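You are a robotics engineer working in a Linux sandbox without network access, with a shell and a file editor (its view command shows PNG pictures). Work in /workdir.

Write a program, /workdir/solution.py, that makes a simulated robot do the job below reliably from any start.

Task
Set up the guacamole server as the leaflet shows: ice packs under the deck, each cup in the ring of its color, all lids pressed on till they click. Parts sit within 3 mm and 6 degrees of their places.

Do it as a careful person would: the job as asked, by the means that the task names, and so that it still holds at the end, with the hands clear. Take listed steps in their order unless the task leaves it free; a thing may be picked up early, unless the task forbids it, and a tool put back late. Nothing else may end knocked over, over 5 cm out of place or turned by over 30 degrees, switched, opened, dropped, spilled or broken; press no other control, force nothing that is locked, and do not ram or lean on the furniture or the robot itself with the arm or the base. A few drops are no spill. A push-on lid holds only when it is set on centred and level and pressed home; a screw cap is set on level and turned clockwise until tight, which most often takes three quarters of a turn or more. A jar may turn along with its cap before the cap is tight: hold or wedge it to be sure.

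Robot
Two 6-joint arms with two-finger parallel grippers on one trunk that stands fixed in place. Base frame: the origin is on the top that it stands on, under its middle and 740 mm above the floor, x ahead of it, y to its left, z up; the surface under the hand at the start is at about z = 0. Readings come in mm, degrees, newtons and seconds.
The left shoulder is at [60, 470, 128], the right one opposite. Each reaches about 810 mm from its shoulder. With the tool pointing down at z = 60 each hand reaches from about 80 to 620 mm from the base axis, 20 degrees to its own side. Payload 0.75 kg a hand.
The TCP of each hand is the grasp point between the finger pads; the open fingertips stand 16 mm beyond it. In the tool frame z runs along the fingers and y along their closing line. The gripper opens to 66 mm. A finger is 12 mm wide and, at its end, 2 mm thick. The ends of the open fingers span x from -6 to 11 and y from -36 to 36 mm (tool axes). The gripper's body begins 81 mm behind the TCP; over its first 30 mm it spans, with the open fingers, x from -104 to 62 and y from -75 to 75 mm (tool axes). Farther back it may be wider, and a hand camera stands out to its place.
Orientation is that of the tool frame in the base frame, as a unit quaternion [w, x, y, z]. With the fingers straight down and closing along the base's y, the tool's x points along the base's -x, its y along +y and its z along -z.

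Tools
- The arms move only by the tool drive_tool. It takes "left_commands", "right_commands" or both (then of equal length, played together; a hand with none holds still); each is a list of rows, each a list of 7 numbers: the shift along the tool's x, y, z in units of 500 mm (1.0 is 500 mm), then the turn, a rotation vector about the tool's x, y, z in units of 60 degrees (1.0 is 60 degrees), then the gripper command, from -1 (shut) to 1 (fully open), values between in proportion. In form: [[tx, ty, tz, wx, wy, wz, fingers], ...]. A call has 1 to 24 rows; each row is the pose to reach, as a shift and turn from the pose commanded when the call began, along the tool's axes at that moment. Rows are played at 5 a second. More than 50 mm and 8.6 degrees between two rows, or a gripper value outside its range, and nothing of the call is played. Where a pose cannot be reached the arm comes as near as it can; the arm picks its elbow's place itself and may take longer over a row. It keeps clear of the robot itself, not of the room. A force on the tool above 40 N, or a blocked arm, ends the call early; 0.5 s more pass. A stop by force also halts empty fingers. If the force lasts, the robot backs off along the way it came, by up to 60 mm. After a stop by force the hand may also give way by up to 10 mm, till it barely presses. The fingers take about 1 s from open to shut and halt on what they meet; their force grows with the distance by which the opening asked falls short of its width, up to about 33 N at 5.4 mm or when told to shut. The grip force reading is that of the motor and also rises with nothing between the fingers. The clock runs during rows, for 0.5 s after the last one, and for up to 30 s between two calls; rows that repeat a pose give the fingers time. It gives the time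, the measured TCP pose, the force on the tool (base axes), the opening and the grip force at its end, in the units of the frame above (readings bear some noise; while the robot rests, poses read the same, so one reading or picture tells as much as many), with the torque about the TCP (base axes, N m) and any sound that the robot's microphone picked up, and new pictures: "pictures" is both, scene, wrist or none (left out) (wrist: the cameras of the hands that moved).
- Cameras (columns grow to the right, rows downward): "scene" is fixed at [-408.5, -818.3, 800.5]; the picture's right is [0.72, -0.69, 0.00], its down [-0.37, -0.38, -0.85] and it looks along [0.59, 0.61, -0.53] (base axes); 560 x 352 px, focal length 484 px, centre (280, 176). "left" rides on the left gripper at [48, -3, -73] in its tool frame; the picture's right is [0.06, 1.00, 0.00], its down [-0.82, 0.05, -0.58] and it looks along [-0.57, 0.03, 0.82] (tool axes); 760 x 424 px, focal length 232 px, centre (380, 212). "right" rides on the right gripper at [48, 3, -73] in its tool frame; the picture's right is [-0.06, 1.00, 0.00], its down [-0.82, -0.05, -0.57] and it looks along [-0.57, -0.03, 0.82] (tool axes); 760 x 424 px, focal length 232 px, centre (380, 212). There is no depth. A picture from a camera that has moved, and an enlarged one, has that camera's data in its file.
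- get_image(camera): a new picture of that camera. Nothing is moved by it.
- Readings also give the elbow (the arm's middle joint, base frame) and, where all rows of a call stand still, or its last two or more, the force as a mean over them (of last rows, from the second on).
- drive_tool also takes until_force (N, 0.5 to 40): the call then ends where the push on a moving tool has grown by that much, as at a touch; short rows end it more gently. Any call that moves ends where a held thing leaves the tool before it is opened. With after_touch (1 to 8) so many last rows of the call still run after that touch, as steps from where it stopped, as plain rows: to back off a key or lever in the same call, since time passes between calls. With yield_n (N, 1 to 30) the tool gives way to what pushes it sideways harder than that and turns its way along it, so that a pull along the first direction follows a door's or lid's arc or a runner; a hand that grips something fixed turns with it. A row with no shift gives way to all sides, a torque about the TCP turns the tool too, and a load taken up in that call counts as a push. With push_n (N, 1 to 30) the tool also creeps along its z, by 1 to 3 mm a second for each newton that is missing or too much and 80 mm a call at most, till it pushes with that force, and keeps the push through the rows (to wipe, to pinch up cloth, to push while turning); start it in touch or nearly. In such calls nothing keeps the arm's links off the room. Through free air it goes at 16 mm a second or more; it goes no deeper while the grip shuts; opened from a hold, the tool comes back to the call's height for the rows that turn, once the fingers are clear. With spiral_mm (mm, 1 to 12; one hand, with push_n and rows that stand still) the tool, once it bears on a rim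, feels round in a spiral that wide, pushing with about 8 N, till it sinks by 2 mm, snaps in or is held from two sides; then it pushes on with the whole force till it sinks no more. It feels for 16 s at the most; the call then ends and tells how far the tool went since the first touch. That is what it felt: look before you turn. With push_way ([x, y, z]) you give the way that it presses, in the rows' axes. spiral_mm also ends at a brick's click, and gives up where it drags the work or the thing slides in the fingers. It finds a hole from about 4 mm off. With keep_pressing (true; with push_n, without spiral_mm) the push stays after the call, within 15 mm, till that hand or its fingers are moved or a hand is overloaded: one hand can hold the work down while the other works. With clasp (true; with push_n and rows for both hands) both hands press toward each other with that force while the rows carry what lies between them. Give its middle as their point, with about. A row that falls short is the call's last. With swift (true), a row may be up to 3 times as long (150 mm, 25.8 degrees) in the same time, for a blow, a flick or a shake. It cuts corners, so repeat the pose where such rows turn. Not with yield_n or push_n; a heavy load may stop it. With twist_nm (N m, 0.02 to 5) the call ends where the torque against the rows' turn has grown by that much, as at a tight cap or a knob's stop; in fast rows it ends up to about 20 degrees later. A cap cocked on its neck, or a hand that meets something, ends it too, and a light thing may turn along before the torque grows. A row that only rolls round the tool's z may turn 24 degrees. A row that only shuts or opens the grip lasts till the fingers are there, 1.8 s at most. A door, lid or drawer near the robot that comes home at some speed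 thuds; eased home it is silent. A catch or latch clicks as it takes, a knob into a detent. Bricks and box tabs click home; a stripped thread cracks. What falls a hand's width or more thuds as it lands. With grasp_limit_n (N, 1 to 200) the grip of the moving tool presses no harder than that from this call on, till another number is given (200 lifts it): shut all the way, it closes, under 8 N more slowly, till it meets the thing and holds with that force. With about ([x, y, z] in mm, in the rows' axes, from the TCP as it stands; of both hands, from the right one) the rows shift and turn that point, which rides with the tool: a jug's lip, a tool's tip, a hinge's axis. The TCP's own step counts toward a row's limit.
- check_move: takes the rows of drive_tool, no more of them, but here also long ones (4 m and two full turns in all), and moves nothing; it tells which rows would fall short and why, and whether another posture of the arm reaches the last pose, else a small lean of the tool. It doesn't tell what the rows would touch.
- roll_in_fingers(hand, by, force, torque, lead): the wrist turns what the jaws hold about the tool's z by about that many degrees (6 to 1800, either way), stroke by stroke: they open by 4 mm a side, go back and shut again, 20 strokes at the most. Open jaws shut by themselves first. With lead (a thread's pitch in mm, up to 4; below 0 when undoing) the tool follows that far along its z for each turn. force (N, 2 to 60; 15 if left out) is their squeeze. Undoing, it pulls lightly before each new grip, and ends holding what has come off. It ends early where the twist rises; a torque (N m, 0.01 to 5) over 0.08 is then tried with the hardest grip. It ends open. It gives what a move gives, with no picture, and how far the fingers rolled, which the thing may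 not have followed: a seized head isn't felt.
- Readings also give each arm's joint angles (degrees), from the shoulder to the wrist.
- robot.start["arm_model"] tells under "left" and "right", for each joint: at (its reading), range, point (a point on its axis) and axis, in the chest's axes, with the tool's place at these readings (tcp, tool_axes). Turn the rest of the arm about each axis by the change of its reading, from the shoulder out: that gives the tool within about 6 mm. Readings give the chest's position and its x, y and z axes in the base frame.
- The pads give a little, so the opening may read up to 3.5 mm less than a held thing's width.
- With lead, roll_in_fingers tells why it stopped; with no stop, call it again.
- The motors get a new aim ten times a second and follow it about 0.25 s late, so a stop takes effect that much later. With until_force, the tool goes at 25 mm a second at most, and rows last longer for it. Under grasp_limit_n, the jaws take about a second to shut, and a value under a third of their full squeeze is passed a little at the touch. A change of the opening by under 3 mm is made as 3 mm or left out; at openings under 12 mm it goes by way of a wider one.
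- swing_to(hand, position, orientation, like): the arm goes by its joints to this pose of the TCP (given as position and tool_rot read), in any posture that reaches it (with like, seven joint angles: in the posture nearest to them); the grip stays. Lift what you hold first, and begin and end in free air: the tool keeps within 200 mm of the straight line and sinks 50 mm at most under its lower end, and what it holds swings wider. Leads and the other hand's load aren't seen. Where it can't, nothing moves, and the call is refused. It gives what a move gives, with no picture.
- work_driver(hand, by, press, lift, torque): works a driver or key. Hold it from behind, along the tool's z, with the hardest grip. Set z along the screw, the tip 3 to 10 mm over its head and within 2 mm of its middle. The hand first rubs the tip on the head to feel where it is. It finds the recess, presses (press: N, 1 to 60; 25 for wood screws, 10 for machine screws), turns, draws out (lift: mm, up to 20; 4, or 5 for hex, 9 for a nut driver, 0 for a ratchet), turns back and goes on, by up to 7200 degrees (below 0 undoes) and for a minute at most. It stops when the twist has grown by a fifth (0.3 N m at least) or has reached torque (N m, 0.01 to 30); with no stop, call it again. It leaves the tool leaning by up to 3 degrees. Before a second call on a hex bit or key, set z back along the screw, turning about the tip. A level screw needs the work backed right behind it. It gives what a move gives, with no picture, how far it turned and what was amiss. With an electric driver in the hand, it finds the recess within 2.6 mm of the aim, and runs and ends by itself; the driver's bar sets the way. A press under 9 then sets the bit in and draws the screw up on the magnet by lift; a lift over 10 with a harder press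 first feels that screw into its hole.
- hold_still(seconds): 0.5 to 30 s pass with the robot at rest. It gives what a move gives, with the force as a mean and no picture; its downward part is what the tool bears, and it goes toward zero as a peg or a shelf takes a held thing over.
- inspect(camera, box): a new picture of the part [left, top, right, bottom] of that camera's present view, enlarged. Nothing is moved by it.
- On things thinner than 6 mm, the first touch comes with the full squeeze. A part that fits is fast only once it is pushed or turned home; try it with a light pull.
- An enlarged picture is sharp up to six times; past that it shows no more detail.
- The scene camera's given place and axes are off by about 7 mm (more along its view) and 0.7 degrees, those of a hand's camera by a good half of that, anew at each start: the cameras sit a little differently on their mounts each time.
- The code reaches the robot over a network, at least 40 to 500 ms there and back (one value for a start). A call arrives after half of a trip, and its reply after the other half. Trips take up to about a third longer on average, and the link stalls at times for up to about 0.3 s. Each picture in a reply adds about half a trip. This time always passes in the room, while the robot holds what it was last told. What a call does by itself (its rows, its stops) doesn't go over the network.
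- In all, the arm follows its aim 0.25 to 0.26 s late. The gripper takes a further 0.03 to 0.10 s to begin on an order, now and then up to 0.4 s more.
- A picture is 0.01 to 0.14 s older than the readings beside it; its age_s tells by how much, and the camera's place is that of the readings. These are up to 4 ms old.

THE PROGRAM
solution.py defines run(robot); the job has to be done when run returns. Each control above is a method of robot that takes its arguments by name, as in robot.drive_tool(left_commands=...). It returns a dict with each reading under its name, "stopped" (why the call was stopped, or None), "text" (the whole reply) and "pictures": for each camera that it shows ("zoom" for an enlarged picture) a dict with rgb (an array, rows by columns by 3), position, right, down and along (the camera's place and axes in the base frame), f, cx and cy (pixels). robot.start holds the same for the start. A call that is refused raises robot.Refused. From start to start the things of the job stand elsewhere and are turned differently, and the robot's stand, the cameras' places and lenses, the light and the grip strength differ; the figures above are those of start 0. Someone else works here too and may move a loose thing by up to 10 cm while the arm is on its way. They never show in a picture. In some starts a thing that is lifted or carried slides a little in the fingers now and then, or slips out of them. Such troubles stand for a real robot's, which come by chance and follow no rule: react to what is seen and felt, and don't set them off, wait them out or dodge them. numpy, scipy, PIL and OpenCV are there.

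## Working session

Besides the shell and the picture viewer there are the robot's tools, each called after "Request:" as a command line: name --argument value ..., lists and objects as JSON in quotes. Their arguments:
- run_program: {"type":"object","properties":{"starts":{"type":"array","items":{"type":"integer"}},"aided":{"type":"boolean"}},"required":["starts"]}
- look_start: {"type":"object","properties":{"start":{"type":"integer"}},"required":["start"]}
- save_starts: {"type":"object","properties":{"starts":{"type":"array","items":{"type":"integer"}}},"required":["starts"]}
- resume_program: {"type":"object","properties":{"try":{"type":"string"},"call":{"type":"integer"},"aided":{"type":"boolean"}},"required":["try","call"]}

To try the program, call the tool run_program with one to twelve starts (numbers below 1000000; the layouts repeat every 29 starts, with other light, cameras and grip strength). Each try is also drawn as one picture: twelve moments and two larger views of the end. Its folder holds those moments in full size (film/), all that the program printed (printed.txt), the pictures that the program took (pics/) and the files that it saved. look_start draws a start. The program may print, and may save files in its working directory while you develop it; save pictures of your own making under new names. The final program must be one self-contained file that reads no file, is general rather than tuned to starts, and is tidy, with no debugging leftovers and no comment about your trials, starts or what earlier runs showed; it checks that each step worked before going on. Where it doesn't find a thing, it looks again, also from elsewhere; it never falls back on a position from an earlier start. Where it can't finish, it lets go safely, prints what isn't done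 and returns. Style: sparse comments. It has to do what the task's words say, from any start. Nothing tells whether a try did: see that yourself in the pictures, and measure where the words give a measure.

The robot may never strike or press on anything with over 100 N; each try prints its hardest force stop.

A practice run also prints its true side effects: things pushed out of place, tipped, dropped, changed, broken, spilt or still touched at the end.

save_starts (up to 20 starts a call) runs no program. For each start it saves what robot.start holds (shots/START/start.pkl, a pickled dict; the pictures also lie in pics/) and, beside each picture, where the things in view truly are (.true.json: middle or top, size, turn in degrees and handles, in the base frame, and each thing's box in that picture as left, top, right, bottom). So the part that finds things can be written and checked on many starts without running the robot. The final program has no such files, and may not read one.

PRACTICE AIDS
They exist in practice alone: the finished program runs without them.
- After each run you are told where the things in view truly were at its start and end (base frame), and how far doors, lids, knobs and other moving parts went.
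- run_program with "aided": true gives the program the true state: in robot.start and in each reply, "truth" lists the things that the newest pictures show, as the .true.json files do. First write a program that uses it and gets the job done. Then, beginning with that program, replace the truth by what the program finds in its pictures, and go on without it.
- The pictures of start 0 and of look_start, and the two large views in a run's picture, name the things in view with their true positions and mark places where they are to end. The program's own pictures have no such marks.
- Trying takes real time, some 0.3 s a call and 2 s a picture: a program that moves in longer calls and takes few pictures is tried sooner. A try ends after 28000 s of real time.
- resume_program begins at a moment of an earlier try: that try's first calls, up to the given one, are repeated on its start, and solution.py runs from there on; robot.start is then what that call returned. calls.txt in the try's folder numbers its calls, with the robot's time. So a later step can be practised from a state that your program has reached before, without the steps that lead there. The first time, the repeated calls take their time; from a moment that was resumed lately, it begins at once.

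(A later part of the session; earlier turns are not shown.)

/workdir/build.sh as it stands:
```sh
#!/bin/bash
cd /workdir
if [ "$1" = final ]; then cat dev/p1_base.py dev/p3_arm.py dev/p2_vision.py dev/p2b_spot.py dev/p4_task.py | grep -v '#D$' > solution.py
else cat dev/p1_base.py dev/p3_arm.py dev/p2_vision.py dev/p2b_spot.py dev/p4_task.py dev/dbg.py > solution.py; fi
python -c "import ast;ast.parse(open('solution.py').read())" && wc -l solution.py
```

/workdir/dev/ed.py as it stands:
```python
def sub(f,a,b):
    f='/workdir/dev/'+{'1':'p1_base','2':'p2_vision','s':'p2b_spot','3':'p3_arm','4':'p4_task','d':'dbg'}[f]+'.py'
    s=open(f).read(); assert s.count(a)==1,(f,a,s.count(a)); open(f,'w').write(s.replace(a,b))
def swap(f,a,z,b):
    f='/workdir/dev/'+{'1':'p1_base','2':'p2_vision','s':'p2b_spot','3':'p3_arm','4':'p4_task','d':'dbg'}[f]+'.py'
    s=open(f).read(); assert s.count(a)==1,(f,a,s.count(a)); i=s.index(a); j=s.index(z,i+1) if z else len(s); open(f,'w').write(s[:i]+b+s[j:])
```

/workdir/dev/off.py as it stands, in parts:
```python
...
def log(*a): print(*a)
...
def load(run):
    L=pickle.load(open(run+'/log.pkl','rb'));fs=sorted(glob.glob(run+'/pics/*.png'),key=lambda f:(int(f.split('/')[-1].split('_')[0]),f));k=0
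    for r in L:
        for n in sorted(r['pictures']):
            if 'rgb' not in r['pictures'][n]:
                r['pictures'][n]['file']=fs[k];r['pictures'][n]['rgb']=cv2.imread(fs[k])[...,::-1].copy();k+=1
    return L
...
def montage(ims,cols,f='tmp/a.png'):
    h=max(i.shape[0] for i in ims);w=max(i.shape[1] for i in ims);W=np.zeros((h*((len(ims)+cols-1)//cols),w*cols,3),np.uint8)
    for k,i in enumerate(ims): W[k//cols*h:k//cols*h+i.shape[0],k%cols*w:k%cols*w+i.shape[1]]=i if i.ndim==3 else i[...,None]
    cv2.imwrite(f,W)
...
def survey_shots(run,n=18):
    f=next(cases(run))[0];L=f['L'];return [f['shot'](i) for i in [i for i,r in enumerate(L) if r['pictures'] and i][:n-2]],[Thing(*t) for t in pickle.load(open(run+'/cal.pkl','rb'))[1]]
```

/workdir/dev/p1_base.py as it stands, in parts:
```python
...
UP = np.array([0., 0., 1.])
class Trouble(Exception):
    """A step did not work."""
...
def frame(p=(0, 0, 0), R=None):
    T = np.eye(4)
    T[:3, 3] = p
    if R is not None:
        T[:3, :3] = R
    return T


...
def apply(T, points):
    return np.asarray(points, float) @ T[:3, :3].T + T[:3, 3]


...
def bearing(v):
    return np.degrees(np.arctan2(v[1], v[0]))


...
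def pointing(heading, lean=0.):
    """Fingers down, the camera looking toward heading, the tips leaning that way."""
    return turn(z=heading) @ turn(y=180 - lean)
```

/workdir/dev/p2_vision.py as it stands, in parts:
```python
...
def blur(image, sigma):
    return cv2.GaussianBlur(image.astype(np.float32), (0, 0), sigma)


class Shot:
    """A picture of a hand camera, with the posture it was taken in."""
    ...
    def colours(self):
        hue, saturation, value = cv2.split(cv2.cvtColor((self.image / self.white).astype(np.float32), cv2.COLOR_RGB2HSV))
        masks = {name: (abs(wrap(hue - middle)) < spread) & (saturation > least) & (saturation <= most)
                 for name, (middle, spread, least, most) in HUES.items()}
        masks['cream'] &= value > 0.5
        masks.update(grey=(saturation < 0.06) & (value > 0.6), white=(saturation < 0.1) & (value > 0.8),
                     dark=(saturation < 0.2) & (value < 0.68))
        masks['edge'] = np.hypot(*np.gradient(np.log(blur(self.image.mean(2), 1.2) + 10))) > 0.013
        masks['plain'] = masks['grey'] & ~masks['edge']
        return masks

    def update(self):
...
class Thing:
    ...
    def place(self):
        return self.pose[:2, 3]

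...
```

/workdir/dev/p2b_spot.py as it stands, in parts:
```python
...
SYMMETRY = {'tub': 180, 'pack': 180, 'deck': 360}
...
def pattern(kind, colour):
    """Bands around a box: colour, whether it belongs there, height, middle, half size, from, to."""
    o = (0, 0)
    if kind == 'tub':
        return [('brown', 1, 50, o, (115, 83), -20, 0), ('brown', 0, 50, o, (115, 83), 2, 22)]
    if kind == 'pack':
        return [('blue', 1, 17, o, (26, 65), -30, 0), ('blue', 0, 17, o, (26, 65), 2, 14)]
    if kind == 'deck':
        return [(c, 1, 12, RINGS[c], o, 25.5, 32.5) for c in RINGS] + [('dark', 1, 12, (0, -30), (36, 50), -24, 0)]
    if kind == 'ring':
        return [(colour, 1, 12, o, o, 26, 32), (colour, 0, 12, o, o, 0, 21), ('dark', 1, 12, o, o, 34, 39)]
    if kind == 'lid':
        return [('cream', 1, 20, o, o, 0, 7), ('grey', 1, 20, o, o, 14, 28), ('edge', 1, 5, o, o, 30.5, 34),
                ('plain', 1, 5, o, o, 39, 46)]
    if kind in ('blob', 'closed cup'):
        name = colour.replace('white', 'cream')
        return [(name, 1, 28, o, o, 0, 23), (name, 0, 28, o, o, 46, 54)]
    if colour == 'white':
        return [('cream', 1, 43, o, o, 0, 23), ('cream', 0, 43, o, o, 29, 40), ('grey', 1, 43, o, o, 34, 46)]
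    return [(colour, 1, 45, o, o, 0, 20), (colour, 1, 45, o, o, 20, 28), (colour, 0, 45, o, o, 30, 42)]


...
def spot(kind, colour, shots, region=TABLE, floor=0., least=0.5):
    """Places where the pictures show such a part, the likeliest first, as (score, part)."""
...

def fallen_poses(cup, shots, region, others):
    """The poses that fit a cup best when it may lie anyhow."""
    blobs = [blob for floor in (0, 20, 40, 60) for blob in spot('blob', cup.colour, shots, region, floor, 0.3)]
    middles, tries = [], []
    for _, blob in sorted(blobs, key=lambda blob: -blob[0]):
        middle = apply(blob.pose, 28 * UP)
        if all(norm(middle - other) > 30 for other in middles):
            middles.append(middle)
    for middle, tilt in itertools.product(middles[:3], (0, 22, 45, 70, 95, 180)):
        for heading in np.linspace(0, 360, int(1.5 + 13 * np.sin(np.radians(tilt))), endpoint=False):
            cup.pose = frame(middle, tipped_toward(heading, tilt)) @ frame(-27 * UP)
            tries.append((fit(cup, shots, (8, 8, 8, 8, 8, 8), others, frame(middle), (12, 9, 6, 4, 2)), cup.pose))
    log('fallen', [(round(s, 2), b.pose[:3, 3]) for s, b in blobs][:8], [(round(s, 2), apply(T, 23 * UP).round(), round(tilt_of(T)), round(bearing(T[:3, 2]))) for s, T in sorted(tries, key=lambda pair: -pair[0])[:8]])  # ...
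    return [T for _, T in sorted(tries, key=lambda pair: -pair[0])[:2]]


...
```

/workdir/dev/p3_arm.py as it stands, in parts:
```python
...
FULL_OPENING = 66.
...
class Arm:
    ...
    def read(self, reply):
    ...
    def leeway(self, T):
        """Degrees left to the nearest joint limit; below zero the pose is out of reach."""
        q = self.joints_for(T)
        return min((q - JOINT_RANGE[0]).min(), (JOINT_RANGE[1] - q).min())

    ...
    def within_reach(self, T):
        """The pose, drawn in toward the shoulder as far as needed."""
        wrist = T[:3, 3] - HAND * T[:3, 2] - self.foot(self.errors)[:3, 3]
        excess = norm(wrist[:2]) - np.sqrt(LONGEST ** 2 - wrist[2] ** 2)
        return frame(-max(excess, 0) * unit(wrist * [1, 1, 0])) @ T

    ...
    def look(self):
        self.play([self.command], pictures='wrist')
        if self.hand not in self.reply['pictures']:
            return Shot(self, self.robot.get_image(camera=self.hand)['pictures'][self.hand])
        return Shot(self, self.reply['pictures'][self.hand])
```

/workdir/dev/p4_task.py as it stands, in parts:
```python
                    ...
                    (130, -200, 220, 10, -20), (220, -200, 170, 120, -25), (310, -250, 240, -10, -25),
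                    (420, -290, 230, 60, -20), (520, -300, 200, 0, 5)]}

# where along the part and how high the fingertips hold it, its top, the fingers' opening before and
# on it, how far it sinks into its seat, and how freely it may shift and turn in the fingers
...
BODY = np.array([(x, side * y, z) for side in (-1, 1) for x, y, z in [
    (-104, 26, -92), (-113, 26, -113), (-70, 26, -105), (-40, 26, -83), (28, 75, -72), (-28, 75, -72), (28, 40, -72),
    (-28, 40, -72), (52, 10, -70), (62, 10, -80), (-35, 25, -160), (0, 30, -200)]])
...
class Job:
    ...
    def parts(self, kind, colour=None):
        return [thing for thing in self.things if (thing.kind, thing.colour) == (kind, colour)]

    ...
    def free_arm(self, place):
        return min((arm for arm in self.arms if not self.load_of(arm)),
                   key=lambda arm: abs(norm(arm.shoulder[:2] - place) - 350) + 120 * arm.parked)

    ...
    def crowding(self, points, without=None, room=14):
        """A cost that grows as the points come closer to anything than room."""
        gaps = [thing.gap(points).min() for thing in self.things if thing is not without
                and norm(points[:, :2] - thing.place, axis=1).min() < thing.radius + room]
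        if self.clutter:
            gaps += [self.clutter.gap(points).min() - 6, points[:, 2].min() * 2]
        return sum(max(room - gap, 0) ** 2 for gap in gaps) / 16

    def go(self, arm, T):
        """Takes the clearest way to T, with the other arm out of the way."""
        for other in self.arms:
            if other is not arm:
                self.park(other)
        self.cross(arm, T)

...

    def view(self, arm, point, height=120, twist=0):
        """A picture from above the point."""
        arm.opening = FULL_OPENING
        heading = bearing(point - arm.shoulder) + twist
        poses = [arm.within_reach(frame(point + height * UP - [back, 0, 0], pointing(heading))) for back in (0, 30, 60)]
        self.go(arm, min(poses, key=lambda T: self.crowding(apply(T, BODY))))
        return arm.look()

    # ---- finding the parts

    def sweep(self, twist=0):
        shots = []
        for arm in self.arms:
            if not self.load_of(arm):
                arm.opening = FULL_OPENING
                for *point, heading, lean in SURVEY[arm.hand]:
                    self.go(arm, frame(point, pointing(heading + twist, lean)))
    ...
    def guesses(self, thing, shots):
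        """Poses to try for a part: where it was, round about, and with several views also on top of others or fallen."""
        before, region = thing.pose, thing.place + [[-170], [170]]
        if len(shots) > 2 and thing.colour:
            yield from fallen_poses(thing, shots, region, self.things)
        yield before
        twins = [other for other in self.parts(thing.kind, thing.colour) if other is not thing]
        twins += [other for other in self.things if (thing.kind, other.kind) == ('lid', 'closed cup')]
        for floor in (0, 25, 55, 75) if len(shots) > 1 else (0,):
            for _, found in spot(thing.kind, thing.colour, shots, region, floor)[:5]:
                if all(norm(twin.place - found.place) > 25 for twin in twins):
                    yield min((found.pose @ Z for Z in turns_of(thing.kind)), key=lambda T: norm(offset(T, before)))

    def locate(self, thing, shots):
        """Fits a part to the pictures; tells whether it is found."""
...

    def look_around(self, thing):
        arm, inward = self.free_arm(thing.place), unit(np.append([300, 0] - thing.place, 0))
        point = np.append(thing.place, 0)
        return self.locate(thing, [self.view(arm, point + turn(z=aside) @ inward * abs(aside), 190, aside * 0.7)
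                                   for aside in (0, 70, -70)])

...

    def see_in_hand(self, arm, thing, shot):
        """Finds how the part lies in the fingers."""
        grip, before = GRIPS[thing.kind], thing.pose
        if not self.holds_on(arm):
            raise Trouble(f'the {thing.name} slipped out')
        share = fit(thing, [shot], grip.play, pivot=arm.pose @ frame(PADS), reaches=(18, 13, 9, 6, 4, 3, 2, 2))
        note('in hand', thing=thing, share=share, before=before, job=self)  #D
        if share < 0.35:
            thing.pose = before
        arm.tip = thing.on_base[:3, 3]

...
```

Request:
resume_program --try "020_start0" --call 277 --aided true

```text
start 0: the program ran to its end; ended at 781 s after 92 calls; force stops 0; side effects: none; picture: runs/023_start0/film.png
truly, at the start (base frame, mm): ice tub middle [211.0, 104.0, 25.0], turned 10.0 degrees; ice pack middle [496.0, 426.0, 10.0], turned -174.0 degrees; ice pack middle [470.0, 132.0, 10.0], turned -26.0 degrees; cup deck middle [271.0, 387.0, 18.0], turned -123.0 degrees; green cup middle [39.0, -86.0, 23.0], turned 91.0 degrees; red cup middle [335.0, -294.0, 23.0], turned -95.0 degrees; purple cup middle [590.0, -239.0, 23.0], turned -177.0 degrees; yellow cup middle [451.0, -87.0, 23.0], turned 11.0 degrees; white cup middle [353.0, -71.0, 23.0], turned -131.0 degrees; cup lid middle [240.0, -62.0, 11.0], turned 161.0 degrees; cup lid middle [402.0, -181.0, 11.0], turned -161.0 degrees; cup lid middle [232.0, -290.0, 11.0], turned -116.0 degrees; cup lid middle [504.0, -255.0, 11.0], turned -89.0 degrees; cup lid middle [464.0, 5.0, 11.0], turned -97.0 degrees; pit collar middle [342.0, -393.0, 12.0], turned -90.0 degrees; guacamole server leaflet middle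 [641.0, 68.0, 133.0], turned -92.0 degrees
truly, at the end (base frame, mm): ice tub middle [212.0, 103.0, 25.0], turned 10.0 degrees; cup deck middle [211.0, 104.0, 61.0], turned -170.0 degrees; green cup middle [220.0, 58.0, 51.0], turned -132.0 degrees; red cup middle [290.0, 72.0, 51.0], turned 83.0 degrees; purple cup middle [149.0, 45.0, 51.0], turned -24.0 degrees; yellow cup middle [277.0, 150.0, 51.0], turned -67.0 degrees; white cup middle [135.0, 123.0, 51.0], turned -25.0 degrees; cup lid middle [277.0, 150.0, 78.0], turned -26.0 degrees; cup lid middle [402.0, -181.0, 11.0], turned -161.0 degrees; cup lid middle [232.0, -290.0, 11.0], turned -116.0 degrees; cup lid middle [504.0, -255.0, 11.0], turned -89.0 degrees; cup lid middle [464.0, 5.0, 11.0], turned -97.0 degrees; tall glass middle [342.0, -480.0, 45.0], turned -90.0 degrees; pit collar middle [254.0, -480.0, 12.0], turned -90.0 degrees; tall glass middle [427.0, -480.0, 45.0], turned -90.0 degrees; pit collar middle [342.0, -393.0, 12.0], turned -90.0 degrees
The green cup has left its ring.
```

```bash
cd /workdir && grep -v ' miss ' runs/023_start0/log.txt | sed 's/  */ /g; s/array//g' | cut -c1-420
```

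```text
[2 571s] route right 0.0 [ 300. -470. 258.] [ 289.57 -470.24 258.68] 
[3 572s] route left 2.62 [217.85 60.08 183.66] [246.88 106.83 190.29] 
[5 575s] locate deck 0.9 [-0.2 -0.4 -0.4 -0. 0. -0.1] err [-0.1 0.3 -1.2] tilt 0 0.0
[5 575s] sits green cup 0.15 [ 0.2 0.5 0.6 -0. 0. 0. ] err [ -0.8 0.5 -17.1] tilt 42 0.0
[5 575s] SITS green cup 0.15 0.55 0.59 
[5 575s] route left 2.62 [217.64 59.71 183.28] [217.75 59.9 183.47] 
[7 579s] locate deck 0.91 [-0.1 0. -0.1 0. -0. 0. ] err [-0.2 0.3 -1.3] tilt 0 0.1
[7 579s] sits green cup 0.17 [-0.4 0.3 0.6 0. 0. 0. ] err [ -1.5 0.3 -17.2] tilt 42 0.0
[7 579s] SITS green cup 0.17 0.51 0.62 ODD
[7 579s] route left 2.62 [217.51 59.72 183.16] [217.57 59.72 183.22] 
[10 585s] locate deck 0.88 [ 0.2 0.1 -0. -0.1 0. -0. ] err [-0.1 0.4 -1.4] tilt 0 0.1
[10 585s] sits green cup 0.18 [-0.5 0.3 0.4 0. 0. -0. ] err [ -1.5 0.3 -17.4] tilt 42 0.0
[10 585s] SITS green cup 0.18 0.53 0.41 ODD
[10 585s] route left 2.62 [217.2 60.03 190. ] [217.35 59.88 186.58] 
[12 589s] route left 2.62 [275.19 99.23 190. ] [246.2 79.63 190. ] 
[14 594s] route left 2.62 [197.97 -7.28 190. ] [236.58 45.98 190. ] 
[17 600s] fallen [(0.95, ([227.2 , 52.53, 0. ])), (0.33, ([182.2 , 75.03, 0. ])), (0.3, ([392.2 , 247.53, 0. ])), (0.98, ([229.7 , 60.03, 20. ])), (0.32, ([179.7 , 62.53, 20. ])), (0.3, ([382.2 , 240.03, 20. ])), (0.98, ([229.7 , 65.03, 40. ])), (0.3, ([372.2 , 232.53, 40. ]))] [(0.38, ([217., 60., 62.]), 119, -52), (0.38, ([220., 63., 56.]), 108, 2), (0.35, ([217., 57., 22.]), 95, -160), (0.34, ([229., 59., 56.]), 9
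[17 600s] locate2 green cup 0.37 [-16.4 11.6 45.7 130.8 -33.6 71.3] err [-2.9 -1.6 -5.7] tilt 42 118.5
[17 600s] locate2 green cup 0.41 [-16.7 12.1 49.7 132.2 -39.1 74.3] err [-2.8 -0.5 -1.9] tilt 42 119.1
[17 600s] locate2 green cup 0.39 [-19. 1.9 36. 142.7 15.4 104.1] err [ 1.4 3.7 -11.6] tilt 42 108.0
[17 600s] locate2 green cup 0.43 [-19.9 2.5 40.7 144.9 13.6 98.1] err [-0. 3.3 -8.3] tilt 42 111.9
[17 600s] locate green cup 0.2 [-0.5 0.2 -0.1 -0. -0. 0. ] err [ -2. 0.5 -17.5] tilt 42 0.0
[17 600s] locate green cup 0.21 [ 7.8 -1.1 -0.2 -1.6 -12.9 -0. ] err [ 1.2 -0.2 -18.2] tilt 42 13.0
[17 600s] locate2 green cup 0.21 [ -2.7 2.8 -27.5 0. -0. 4.8] err [ -4.2 3.1 -45. ] tilt 42 0.0
[17 600s] locate2 green cup 0.26 [ -2.9 1.8 -30. 1.3 0.2 4.7] err [ -4.2 1.5 -47.4] tilt 42 1.3
[17 600s] locate2 green cup 0.14 [ 0.7 2.9 -2.5 0. -0. 4.8] err [ -0.8 3.2 -19.9] tilt 42 0.0
[17 600s] locate2 green cup 0.25 [-0.1 6.2 12.7 2.2 3.4 4.8] err [-0.2 5.7 -4.8] tilt 42 4.0
[17 600s] locate2 green cup 0.28 [ 0.9 6.2 27.4 0. -0. 4.8] err [-0.6 6.5 9.9] tilt 42 0.0
[17 600s] locate2 green cup 0.26 [-0.6 5. 26.5 -2.7 2.3 4.8] err [-1.2 6.5 9.1] tilt 42 3.6
[17 600s] locate2 green cup 0.17 [ 0. 10. 47.2 -0. 0. 4.8] err [-1.4 10.3 29.8] tilt 42 0.0
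[17 600s] locate2 green cup 0.25 [-4.4 5.9 39.8 -3. 7.1 4.8] err [-3.1 7.5 22.1] tilt 42 7.7
[17 600s] route left 2.62 [440. 170. 200.] [318.99 81.36 195. ] 
[20 613s] route left 2.62 [400. 200. 220.] [420. 185. 210.] 
[23 620s] route left 2.62 [280. 100. 200.] [340. 150. 210.] 
[25 624s] route left 2.62 [200. 180. 220.] [240. 140. 210.] 
[27 628s] route left 2.62 [230. 300. 170.] [215. 240. 195.] 
[30 635s] route left 2.62 [310. 420. 240.] [270. 360. 205.] 
[33 642s] route left 2.62 [400. 380. 230.] [355. 400. 235.] 
[35 646s] route left 2.62 [530. 450. 200.] [465. 415. 215.] 
[37 651s] route left 2.62 [300. 470. 258.] [415. 460. 229.] 
[38 654s] route right 2.62 [ 460. -130. 200.] [ 380. -300. 229.] 
[40 658s] route right 2.62 [ 420. -150. 220.] [ 440. -140. 210.] 
[43 664s] route right 2.62 [280. -50. 200.] [ 350. -100. 210.] 
[45 668s] route right 2.62 [ 130. -200. 220.] [ 205. -125. 210.] 
[47 673s] route right 2.62 [ 220. -200. 170.] [ 175. -200. 195.] 
[50 680s] route right 2.62 [ 310. -250. 240.] [ 265. -225. 205.] 
[53 687s] route right 2.62 [ 420. -290. 230.] [ 365. -270. 235.] 
[55 692s] route right 2.62 [ 520. -300. 200.] [ 470. -295. 215.] 
[57 696s] route right 2.62 [221.3 46.16 190. ] [ 370.65 -126.92 195. ] 
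[59 702s] route right 2.62 [255.68 34.12 190. ] [238.49 40.14 190. ] 
[61 706s] route right 2.62 [206.96 -18.25 190. ] [231.32 7.93 190. ] 
[63 711s] fallen [(0.89, ([220., 75., 0.])), (0.32, ([ 330., -100., 0.])), (0.31, ([-2.5, 27.5, 0. ])), (0.96, ([227.5, 67.5, 20. ])), (0.33, ([-2.5, 27.5, 20. ])), (0.32, ([187.5, 37.5, 20. ])), (0.32, ([317.5, -92.5, 20. ])), (0.3, ([ 142.5, -120. , 20. ]))] [(0.61, ([218., 60., 65.]), 39, -4), (0.56, ([226., 65., 62.]), 164, -66), (0.5, ([222., 72., 22.]), 21, 105), (0.49, ([220., 63., 57.]), 28, -14), (0.49, ([22
[63 711s] locate2 green cup 0.66 [-19.1 10.1 3.2 2.2 39.1 1.8] err [-0.8 -0.3 -2. ] tilt 42 39.2
[63 711s] plan green cup [203.41 60.06] direct 18.38 best 18.38 left 20.0 False
[63 711s] route right 2.62 [ 300. -470. 258.] [ 253.48 -244.13 224. ] 
[64 720s] route left 2.62 [229.8 58.97 165.26] [264.9 264.49 211.63] 
[67 729s] locate green cup 0.83 [-0.3 1.5 0.1 0. 0. -3.4] err [-1.1 0.4 -1.9] tilt 42 39.2
[67 729s] route left 0.0 [229.43 58.93 157.35] [229.62 58.95 161.3 ] 
[73 741s] gripped green cup 55.8 [-0.01 -0.23 -0.65 -0.09 0.3 -0.09]
[74 743s] TRUE in hand green cup [-4.2 0.4 21.6] tilt 42 [219.0, 60.0, 121.0] w 55.8
[75 744s] in hand green cup 0.89 [-2.3 -0. -2.7 0.1 -3.1 0.1] err [-1. 0.4 0.4] tilt 42 42.7
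[75 744s] route left 3.88 [220.79 61.99 130.49] [225.11 60.46 155. ] 
[79 756s] in hand green cup 0.91 [ 2.3 -0.2 0.3 0.3 3.2 0.1] err [-1.3 0.2 0.6] tilt 1 3.1
[79 756s] locate deck 0.99 [-0.2 -0.3 0.3 0.1 0. 0. ] err [-0.3 0.1 -1.1] tilt 0 0.1
[85 766s] down green cup [ 0.5 -0.5 1.2 0.1 -0.3 0.7] F [ 1.3 -3.6 14.5]
[88 771s] route left 3.25 [217.43 59.49 183.41] [218.94 60.5 140.9 ] 
[91 777s] locate deck 0.95 [ 0.1 0.4 0.1 -0. -0.1 0. ] err [-0.2 0.5 -0.9] tilt 0 0.1
[91 777s] sits green cup 0.81 [ 0.9 -1. -0.1 0.1 0. 0. ] err [-0.3 0.2 -0.6] tilt 0 0.1
[91 777s] SITS green cup 0.81 1.34 -0.04 
[91 777s] route left 2.62 [300. 470. 258.] [258.71 264.75 220.71] 
[92 781s] cpu 16.77
```

```bash
cd /workdir && cat > tmp/e.py <<'E'
exec(open('dev/ed.py').read())
swap('4',"    def view(","    # ---- finding the parts",'''    def view(self, arm, point, height, twist=0, back=0):
        """A picture from above the point, or from that far before it."""
        arm.opening = FULL_OPENING
        R = pointing(bearing(point - arm.shoulder) + twist)
        poses = [arm.within_reach(frame(point + height * UP + back * R[:, 0] + share * (MIDDLE - point) * [1, 1, 0], R))
                 for share in (0, 0.1, 0.2, 0.35, 0.5)]
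        self.go(arm, min(poses, key=lambda T: self.crowding(apply(T, BODY)) + max(3 - arm.leeway(T), 0)))
        return arm.look()

    def views_round(self, place):
        arm = self.free_arm(place)
        return [self.view(arm, np.append(place, 0), 150, twist, 50) for twist in (-100, 0, 100)]

''')
sub('4',"""# where along the part and how high""","""MIDDLE = np.array([320., 0., 0.])

# where along the part and how high""")
sub('4',"(520, -300, 200, 0, 5)]}\n\nMIDDLE","(520, -300, 200, 0, 5)]}\nMIDDLE")
swap('4',"    def look_around(","    def see_in_hand",'''    def follow_up(self, thing, shots):
        """Takes a closer look wherever the pictures show something like the part; tells whether it is found."""
        kind = 'blob' if thing.colour else thing.kind
        sightings = [seen for floor in (0, 45) for seen in spot(kind, thing.colour, shots, floor=floor, least=0.4)]
        known = [other.place for other in self.things if other is not thing and other.kind not in SYMMETRY]
        known += [twin.place for twin in self.parts(thing.kind, thing.colour) if twin is not thing]
        for _, found in sorted(sightings, key=lambda seen: -seen[0])[:10]:
            if all(norm(place - found.place) > 35 for place in known):
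                known.append(found.place)
                thing.pose = found.pose
                if self.locate(thing, self.views_round(found.place)):
                    return True
        return False

    def search(self, thing):
        """Looks for a part from several sides where it was, then near by, then all over the table."""
        shots = self.views_round(thing.place)
        if not (self.locate(thing, shots) or self.follow_up(thing, shots) or self.follow_up(thing, self.sweep())):
            raise Trouble(f'the {thing.name} is not to be seen')

''')
sub('4',"yield from fallen_poses(thing, shots, region, self.things)","yield from fallen_poses(thing, shots, self.things)")
sub('s','''def fallen_poses(cup, shots, region, others):
    """The poses that fit a cup best when it may lie anyhow."""
    blobs = [blob for floor in (0, 20, 40, 60) for''','''def fallen_poses(cup, shots, others):
    """The poses near its own that fit a cup best when it may lie anyhow."""
    region = cup.place + [[-50], [50]]
    blobs = [blob for floor in range(0, 81, 10) for''')
sub('s',"(name, 1, 28, o, o, 0, 23), (name, 0, 28, o, o, 46, 54)","(name, 1, 28, o, o, 0, 18), (name, 1, 28, o, o, 18, 29), (name, 0, 28, o, o, 34, 48)")
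E
python tmp/e.py; python dev/resume.py 021_start22 325 "job.secure([c for c in job.cups() if c.colour=='white'][0])"
```

```text
1475 solution.py
```

Request:
resume_program --try "021_start22" --call 325 --aided true

```text
start 22: the program ran to its end; ended at 932 s after 72 calls; force stops 1, the hardest at 40 N; side effects: nursery leaflet is still touched; picture: runs/024_start22/film.png
truly, at the start (base frame, mm): ice tub middle [191.0, 138.0, 25.0], turned 169.0 degrees; ice pack middle [447.0, 404.0, 10.0], turned 9.0 degrees; ice pack middle [446.0, 255.0, 10.0], turned 0.0 degrees; cup deck middle [285.0, 420.0, 18.0], turned -74.0 degrees; green cup middle [253.0, -89.0, 23.0], turned 98.0 degrees; red cup middle [360.0, -310.0, 23.0], turned -69.0 degrees; purple cup middle [538.0, -196.0, 23.0], turned -54.0 degrees; yellow cup middle [460.0, -43.0, 23.0], turned -92.0 degrees; white cup middle [362.0, -214.0, 23.0], turned -123.0 degrees; cup lid middle [111.0, -95.0, 11.0], turned -61.0 degrees; cup lid middle [359.0, -68.0, 11.0], turned -68.0 degrees; cup lid middle [115.0, -201.0, 11.0], turned -157.0 degrees; cup lid middle [466.0, -318.0, 11.0], turned 133.0 degrees; cup lid middle [420.0, 65.0, 11.0], turned -58.0 degrees; guacamole server leaflet middle [624.0, 137.0, 133.0], turned -94.0 degrees; pit collar middle [254.0, -393.0, 12.0], turned -90.0 degrees
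truly, at the end (base frame, mm): ice tub middle [191.0, 139.0, 25.0], turned 168.0 degrees; ice pack middle [138.0, 151.0, 16.0], turned -12.0 degrees; cup deck middle [191.0, 139.0, 61.0], turned 169.0 degrees; green cup middle [182.0, 95.0, 51.0], turned 43.0 degrees; red cup middle [254.0, 80.0, 51.0], turned 71.0 degrees; purple cup middle [112.0, 107.0, 51.0], turned 44.0 degrees; yellow cup middle [269.0, 157.0, 51.0], turned -27.0 degrees; white cup middle [13.0, 289.0, 27.0], turned -33.0 degrees; cup lid middle [37.0, 299.0, 34.0], turned -87.0 degrees; cup lid middle [112.0, 107.0, 78.0], turned -33.0 degrees; cup lid middle [115.0, -201.0, 11.0], turned -157.0 degrees; cup lid middle [466.0, -318.0, 11.0], turned 133.0 degrees; cup lid middle [269.0, 157.0, 78.0], turned -66.0 degrees; tall glass middle [427.0, -480.0, 45.0], turned -90.0 degrees; tall glass middle [427.0, -398.0, 45.0], turned -90.0 degrees; pit nursery leaflet middle [631.0, -703.0, 139.0], turned -99.0 degrees
The white closed cup has left its ring.
EXC , in play
    raise Trouble(f'the {self.hand} hand was stopped: {self.reply["stopped"]}')
<run_path>.Trouble: the right hand was stopped: stopped in row 17 (right hand): the force on the tool passed its limit at 40 N (the readings are from after the stop); the commanded pose is now the measured one
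```

```bash
cd /workdir && grep -v ' miss \|route\|locate2' runs/024_start22/log.txt | sed 's/  */ /g; s/array//g' | cut -c1-520 | head -20; grep route runs/024_start22/log.txt | tail -4; ls runs/024_start22/pics | tr '\n' ' '
```

```text
[5 756s] locate deck 0.96 [-0.3 0.7 -0.1 0. 0.1 -0.1] err [-0.2 1.1 -0.6] tilt 0 0.2
[5 756s] sits white closed cup 0.16 [ 0.5 0.2 -0.6 0. 0. -0. ] err [ 114.3 -102.1 23.5] tilt 74 0.2
[5 756s] SITS white closed cup 0.16 0.53 -0.47 
[7 760s] locate deck 0.95 [ 0. -0.2 0. -0.1 -0.1 0.1] err [-0.2 0.9 -0.6] tilt 0 0.1
[7 760s] sits white closed cup 0.22 [-0.8 0. -1.2 0.1 0. -0. ] err [ 112.9 -102.6 22.8] tilt 74 0.2
[7 760s] SITS white closed cup 0.22 0.83 -1.07 ODD
[10 768s] locate deck 0.96 [ 0.2 0.1 -0.1 -0.1 -0. -0. ] err [-0. 1. -0.7] tilt 0 0.1
[10 768s] sits white closed cup 0.28 [-0.4 -0.1 -2.4 0.2 -0. -0. ] err [ 113.5 -102.6 21.4] tilt 74 0.1
[10 768s] SITS white closed cup 0.28 0.42 -2.33 ODD
[18 787s] fallen [] []
[18 787s] locate white closed cup 0.23 [-0.2 1.1 -2.2 0. 0. -0. ] err [ 113.3 -101.4 19.2] tilt 74 0.1
[18 787s] locate white closed cup 0.3 [-5.7 0.5 -4.7 0.4 7. 0. ] err [ 110.6 -102.2 16.6] tilt 74 7.0
[66 908s] fallen [(0.59, ([ 80. , 732.5, 0. ])), (0.55, ([157.5, 732.5, 0. ])), (0.53, ([ 67.5, 812.5, 0. ])), (0.53, ([207.5, 732.5, 0. ])), (0.5, ([192.5, 815. , 0. ])), (0.49, ([120., 815., 0.])), (0.33, ([ 0., 760., 0.])), (0.31, ([ 0., 815., 0.]))] [(0.41, ([202., 818., 104.]), 96, 17), (0.37, ([203., 819., 104.]), 96, 3), (0.36, ([212., 819., 106.]), 49, -175), (0.35, ([205., 813., 107.]), 81, -40), (0.34, ([209., 821., 102.]), 70, 149), (0.34, ([203., 820., 107.]), 106, -32), (0.33, ([ 79., 814., 67.]), 101,
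[66 908s] locate white closed cup 0.1 [-1.6 -0.5 0.2 0. -0. 0. ] err [ 87. 424.6 -3.8] tilt 74 0.0
[66 908s] locate white closed cup 0.1 [ 0.3 0.9 1. 1.4 -2.2 0. ] err [ 88. 425.5 -3. ] tilt 74 2.6
[72 931s] stopped right stopped in row 17 (right hand): the force on the tool passed its limit at 40 N (the readings are from after the stop); the commanded pose is now the measured one
[72 931s] Traceback (most recent call last):
 File "solution.py", line 1466, in run
 f(spy)
 ~^^^^^
[63 900s]   route left 2.62 [155.   712.05 150.  ] [125.44 687.7  150.  ] 
[66 908s]   route left 2.62 [300. 470. 258.] [227.5  591.03 204.  ] 
[68 920s]   route right 2.62 [ 612.77 -435.63  150.  ] [ 456.39 -452.82  204.  ] 
[71 926s]   route right 2.62 [ 613.68 -478.86  150.  ] [ 613.22 -457.25  150.  ] 
374_right.json 374_right.png 379_left.json 379_left.png 381_left.json 381_left.png 384_left.json 384_left.png 386_left.json 386_left.png 389_left.json 389_left.png 393_left.json 393_left.png 395_left.json 395_left.png 398_left.json 398_left.png 400_left.json 400_left.png 402_left.json 402_left.png 405_left.json 405_left.png 408_left.json 408_left.png 411_left.json 411_left.png 413_left.json 413_left.png 416_right.json 416_right.png 419_right.json 419_right.png 421_right.json 421_right.png 423_right.json 423_right.png 426_right.json 426_right.png 430_right.json 430_right.png 432_right.json 432_right.png 434_right.json 434_right.png 437_left.json 437_left.png 440_left.json 440_left.png 443_left.json 443_left.png 449_right.json 449_right.png 
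```

```bash
cd /workdir && rm -f tmp/a.png; python - <<'E'
import cv2,numpy as np
exec(open('dev/off.py').read())
montage([cv2.imread(f'runs/024_start22/pics/{n}_left.png') for n in (386,389,393,405)],2)
E
```

```text
(no output)
```

View /workdir/tmp/a.png

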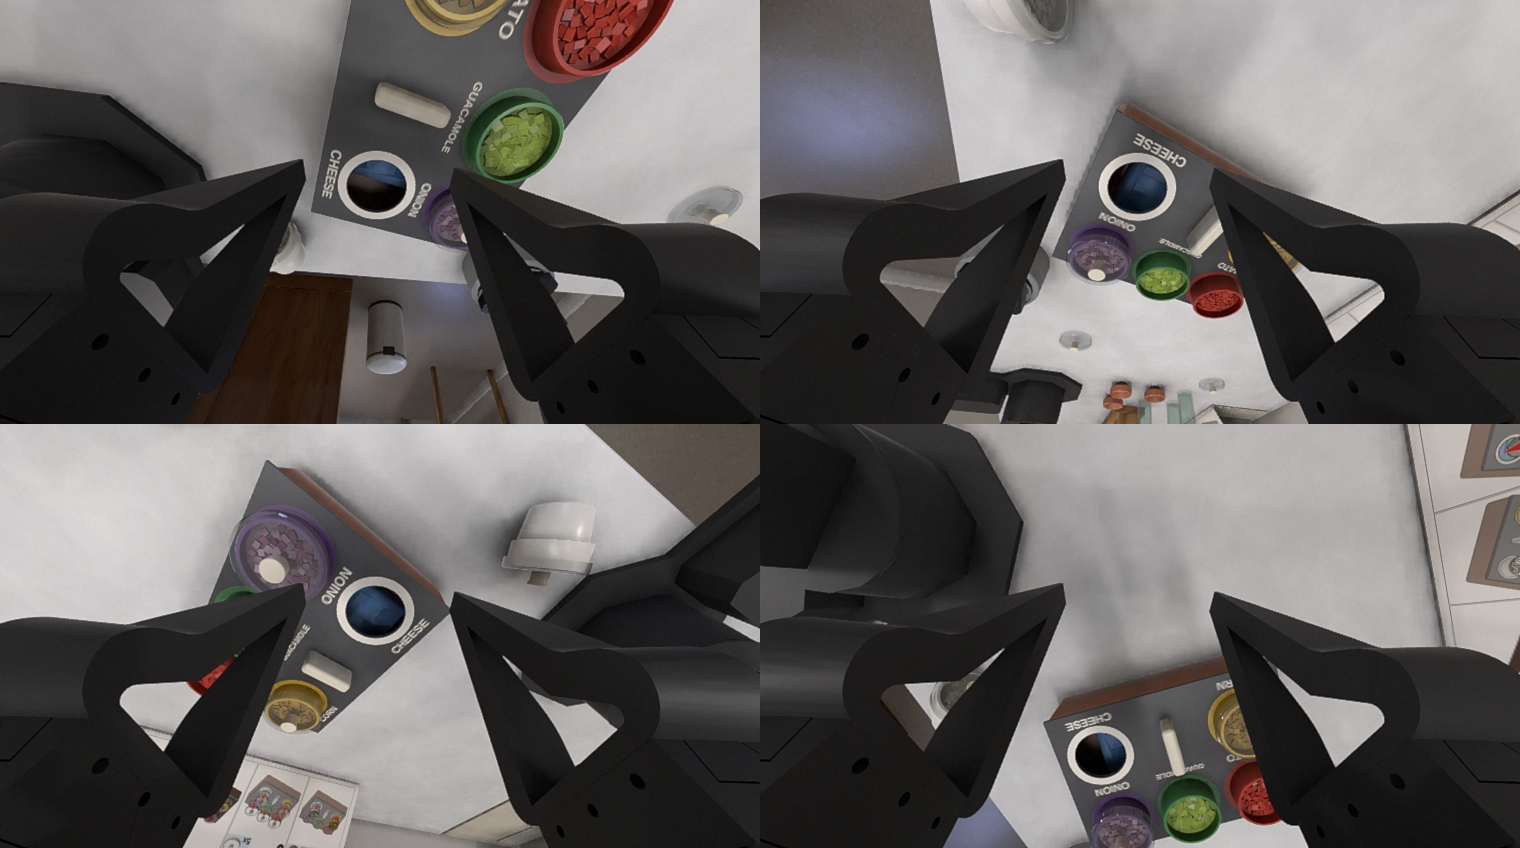

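```bash
cd /workdir && cat > tmp/e.py <<'E'
exec(open('dev/ed.py').read())
sub('2',"""        return masks
""","""        shaped = np.uint8((saturation < 0.26) & (value > 0.45) & ~masks['plain'])
        masks['pale'] = (blur(shaped, 4) > 0.45) & (saturation < 0.26) & (value > 0.35)
        return masks
""")
sub('s',"colour.replace('white', 'cream')","colour.replace('white', 'pale')")
E
python tmp/e.py; cat >> dev/off.py <<'E'
def resumed_shots(run,base):
    """all wrist shots of a resumed run by call number, with the logged fits"""
    L=pickle.load(open(run+'/log.pkl','rb'));fs=sorted(glob.glob(run+'/pics/*.png'),key=lambda f:(int(f.split('/')[-1].split('_')[0]),f))
    arms={s.arm.hand:s.arm for s in survey_shots(base)[0]};n=sum(len(r['pictures']) for r in L[1:]);fs=iter(fs[len(fs)-n:]);out={}
    for i,r in list(enumerate(L))[1:]:
        for h in r['pictures']:
            a=arms[h];a.read(r if h+'_position' in r else L[i-1]);p=dict(r['pictures'][h],rgb=cv2.imread(next(fs))[...,::-1].copy());s=out[i]=Shot(a,p);s.i=i;s.rgb=p['rgb'];s.truth=r['truth']
    return out,pickle.load(open(run+'/fits.pkl','rb')),pickle.load(open(base+'/cal.pkl','rb'))[3]
E
rm -f tmp/a.png; python - <<'E'
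exec(open('dev/off.py').read())
S,F,G=resumed_shots('runs/024_start22','runs/021_start22');print(list(S))
ks=list(S);sh=[S[k] for k in ks[3:6]]
montage([s.colours['pale'].astype(np.uint8)*200+s.colours['edge'].astype(np.uint8)*55 for s in sh[1:]],2)
for shots in (sh,[S[k] for k in ks[6:22]]):
  for fl in (0,45): print([(round(s,2),t.place.tolist()) for s,t in spot('blob','white',shots,floor=fl,least=.35)])
E
```

```text
[5, 7, 10, 12, 15, 18, 20, 23, 25, 27, 30, 33, 35, 37, 40, 43, 45, 47, 50, 53, 55, 57, 60, 63, 66, 71]
[(0.69, [225.0, 115.0]), (0.69, [240.0, 187.5]), (0.66, [117.5, 80.0]), (0.64, [37.5, 285.0]), (0.62, [-60.0, 227.5]), (0.62, [-35.0, 112.5]), (0.54, [120.0, -140.0]), (0.5, [370.0, 162.5]), (0.5, [-20.0, 62.5]), (0.5, [-57.5, 177.5]), (0.47, [-107.5, 207.5]), (0.45, [500.0, 255.0])]
[(0.81, [112.5, 102.5]), (0.61, [5.0, 115.0]), (0.59, [212.5, 165.0]), (0.58, [-35.0, 235.0]), (0.56, [-30.0, 185.0]), (0.51, [-77.5, 202.5]), (0.46, [40.0, 275.0]), (0.46, [147.5, -80.0]), (0.43, [-37.5, 57.5]), (0.43, [-125.0, 145.0]), (0.41, [242.5, 205.0]), (0.41, [22.5, 67.5])]
[(0.79, [105.0, 712.5]), (0.75, [252.5, 712.5]), (0.74, [687.5, 335.0]), (0.73, [430.0, -400.0]), (0.7, [717.5, 530.0]), (0.7, [712.5, 610.0]), (0.68, [192.5, 712.5]), (0.68, [717.5, -195.0]), (0.68, [752.5, -530.0]), (0.68, [717.5, 457.5]), (0.66, [602.5, 712.5]), (0.66, [-50.0, -330.0])]
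[(0.78, [110.0, 102.5]), (0.76, [752.5, 180.0]), (0.75, [642.5, 355.0]), (0.71, [640.0, 142.5]), (0.69, [680.0, -305.0]), (0.68, [65.0, 265.0]), (0.67, [667.5, -210.0]), (0.67, [677.5, 430.0]), (0.66, [577.5, 362.5]), (0.66, [555.0, 170.0]), (0.66, [180.0, 162.5]), (0.64, [137.5, 667.5])]
```

View /workdir/tmp/a.png

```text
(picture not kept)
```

```bash
cd /workdir && python - <<'E'
import glob,json,numpy as np,collections
d=collections.defaultdict(list)
for f in glob.glob('shots/*/pics/*.true.json'):
    t=json.load(open(f));t=t if isinstance(t,list) else [v for v in t.values() if isinstance(v,list)][0]
    for x in t:
        c=x.get('centre') or x.get('middle') or x.get('top')
        d[x['name']].append(list(c[:2])+list(x['size']))
for k,v in d.items(): v=np.array(v);print(k,len(v),v.min(0),v.max(0))
E
cat tmp/t4.py
```

```text
ice tub 87 [ 188. -111.  230.  166.   50.] [321. 260. 230. 166.  50.]
ice pack 174 [120.  14.  52. 130.  20.] [597. 599.  52. 130.  20.]
cup deck 87 [121. 236. 230. 166.  35.] [308. 558. 230. 166.  35.]
green cup 87 [  29. -380.   57.   57.   46.] [539.  88.  57.  57.  46.]
red cup 87 [  54. -441.   57.   57.   46.] [556. 156.  57.  57.  46.]
purple cup 87 [ 134. -417.   57.   57.   46.] [590. -35.  57.  57.  46.]
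yellow cup 87 [  51. -425.   57.   57.   46.] [650. 154.  57.  57.  46.]
white cup 87 [  38. -331.   57.   57.   46.] [647.  99.  57.  57.  46.]
cup lid 423 [ -16. -458.   64.   64.   21.] [627. 344.  64.  64.  21.]
guacamole server leaflet 57 [583. -70. 420. 193. 265.] [642. 150. 420. 193. 265.]
tall glass 57 [ 377. -580.   40.   40.   90.] [ 427. -280.   40.   40.   90.]
pit collar 69 [ 254. -543.   54.   54.   24.] [ 342. -293.   54.   54.   24.]
sprouting rack 3 [ 317. -470.  260.   90.   82.] [ 317. -470.  260.   90.   82.]
exec(open('dev/off.py').read())
ims=[]
for run in sys.argv[1:]:
    cal=pickle.load(open(run+'/cal.pkl','rb'));H=cal[2]
    im=cv2.cvtColor(cv2.resize((255-np.minimum(H,250)*.9-20*(H>0)).astype(np.uint8),None,fx=4,fy=4,interpolation=0),cv2.COLOR_GRAY2BGR)
    px=lambda p:np.int32((np.array(p)[...,:2]-TABLE[0])*.4+2)
    for t in cal[1]: cv2.polylines(im,[px(Thing(*t).hull()[:32])],True,(0,150,0))
    for t in all_truth(pickle.load(open(run+'/log.pkl','rb'))[:50]):
        if t['name'] not in NAMES and not t['name'].endswith(' cup'): cv2.putText(im,t['name'].split()[-1][0],tuple(px(t['centre'])+[-4,4]),0,.5,(0,0,255),2)
    im=np.ascontiguousarray(im.transpose(1,0,2)[::-1,::-1]);cv2.putText(im,run[5:],(2,300),0,.5,(255,0,0));ims.append(im)
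montage(ims,3)
```

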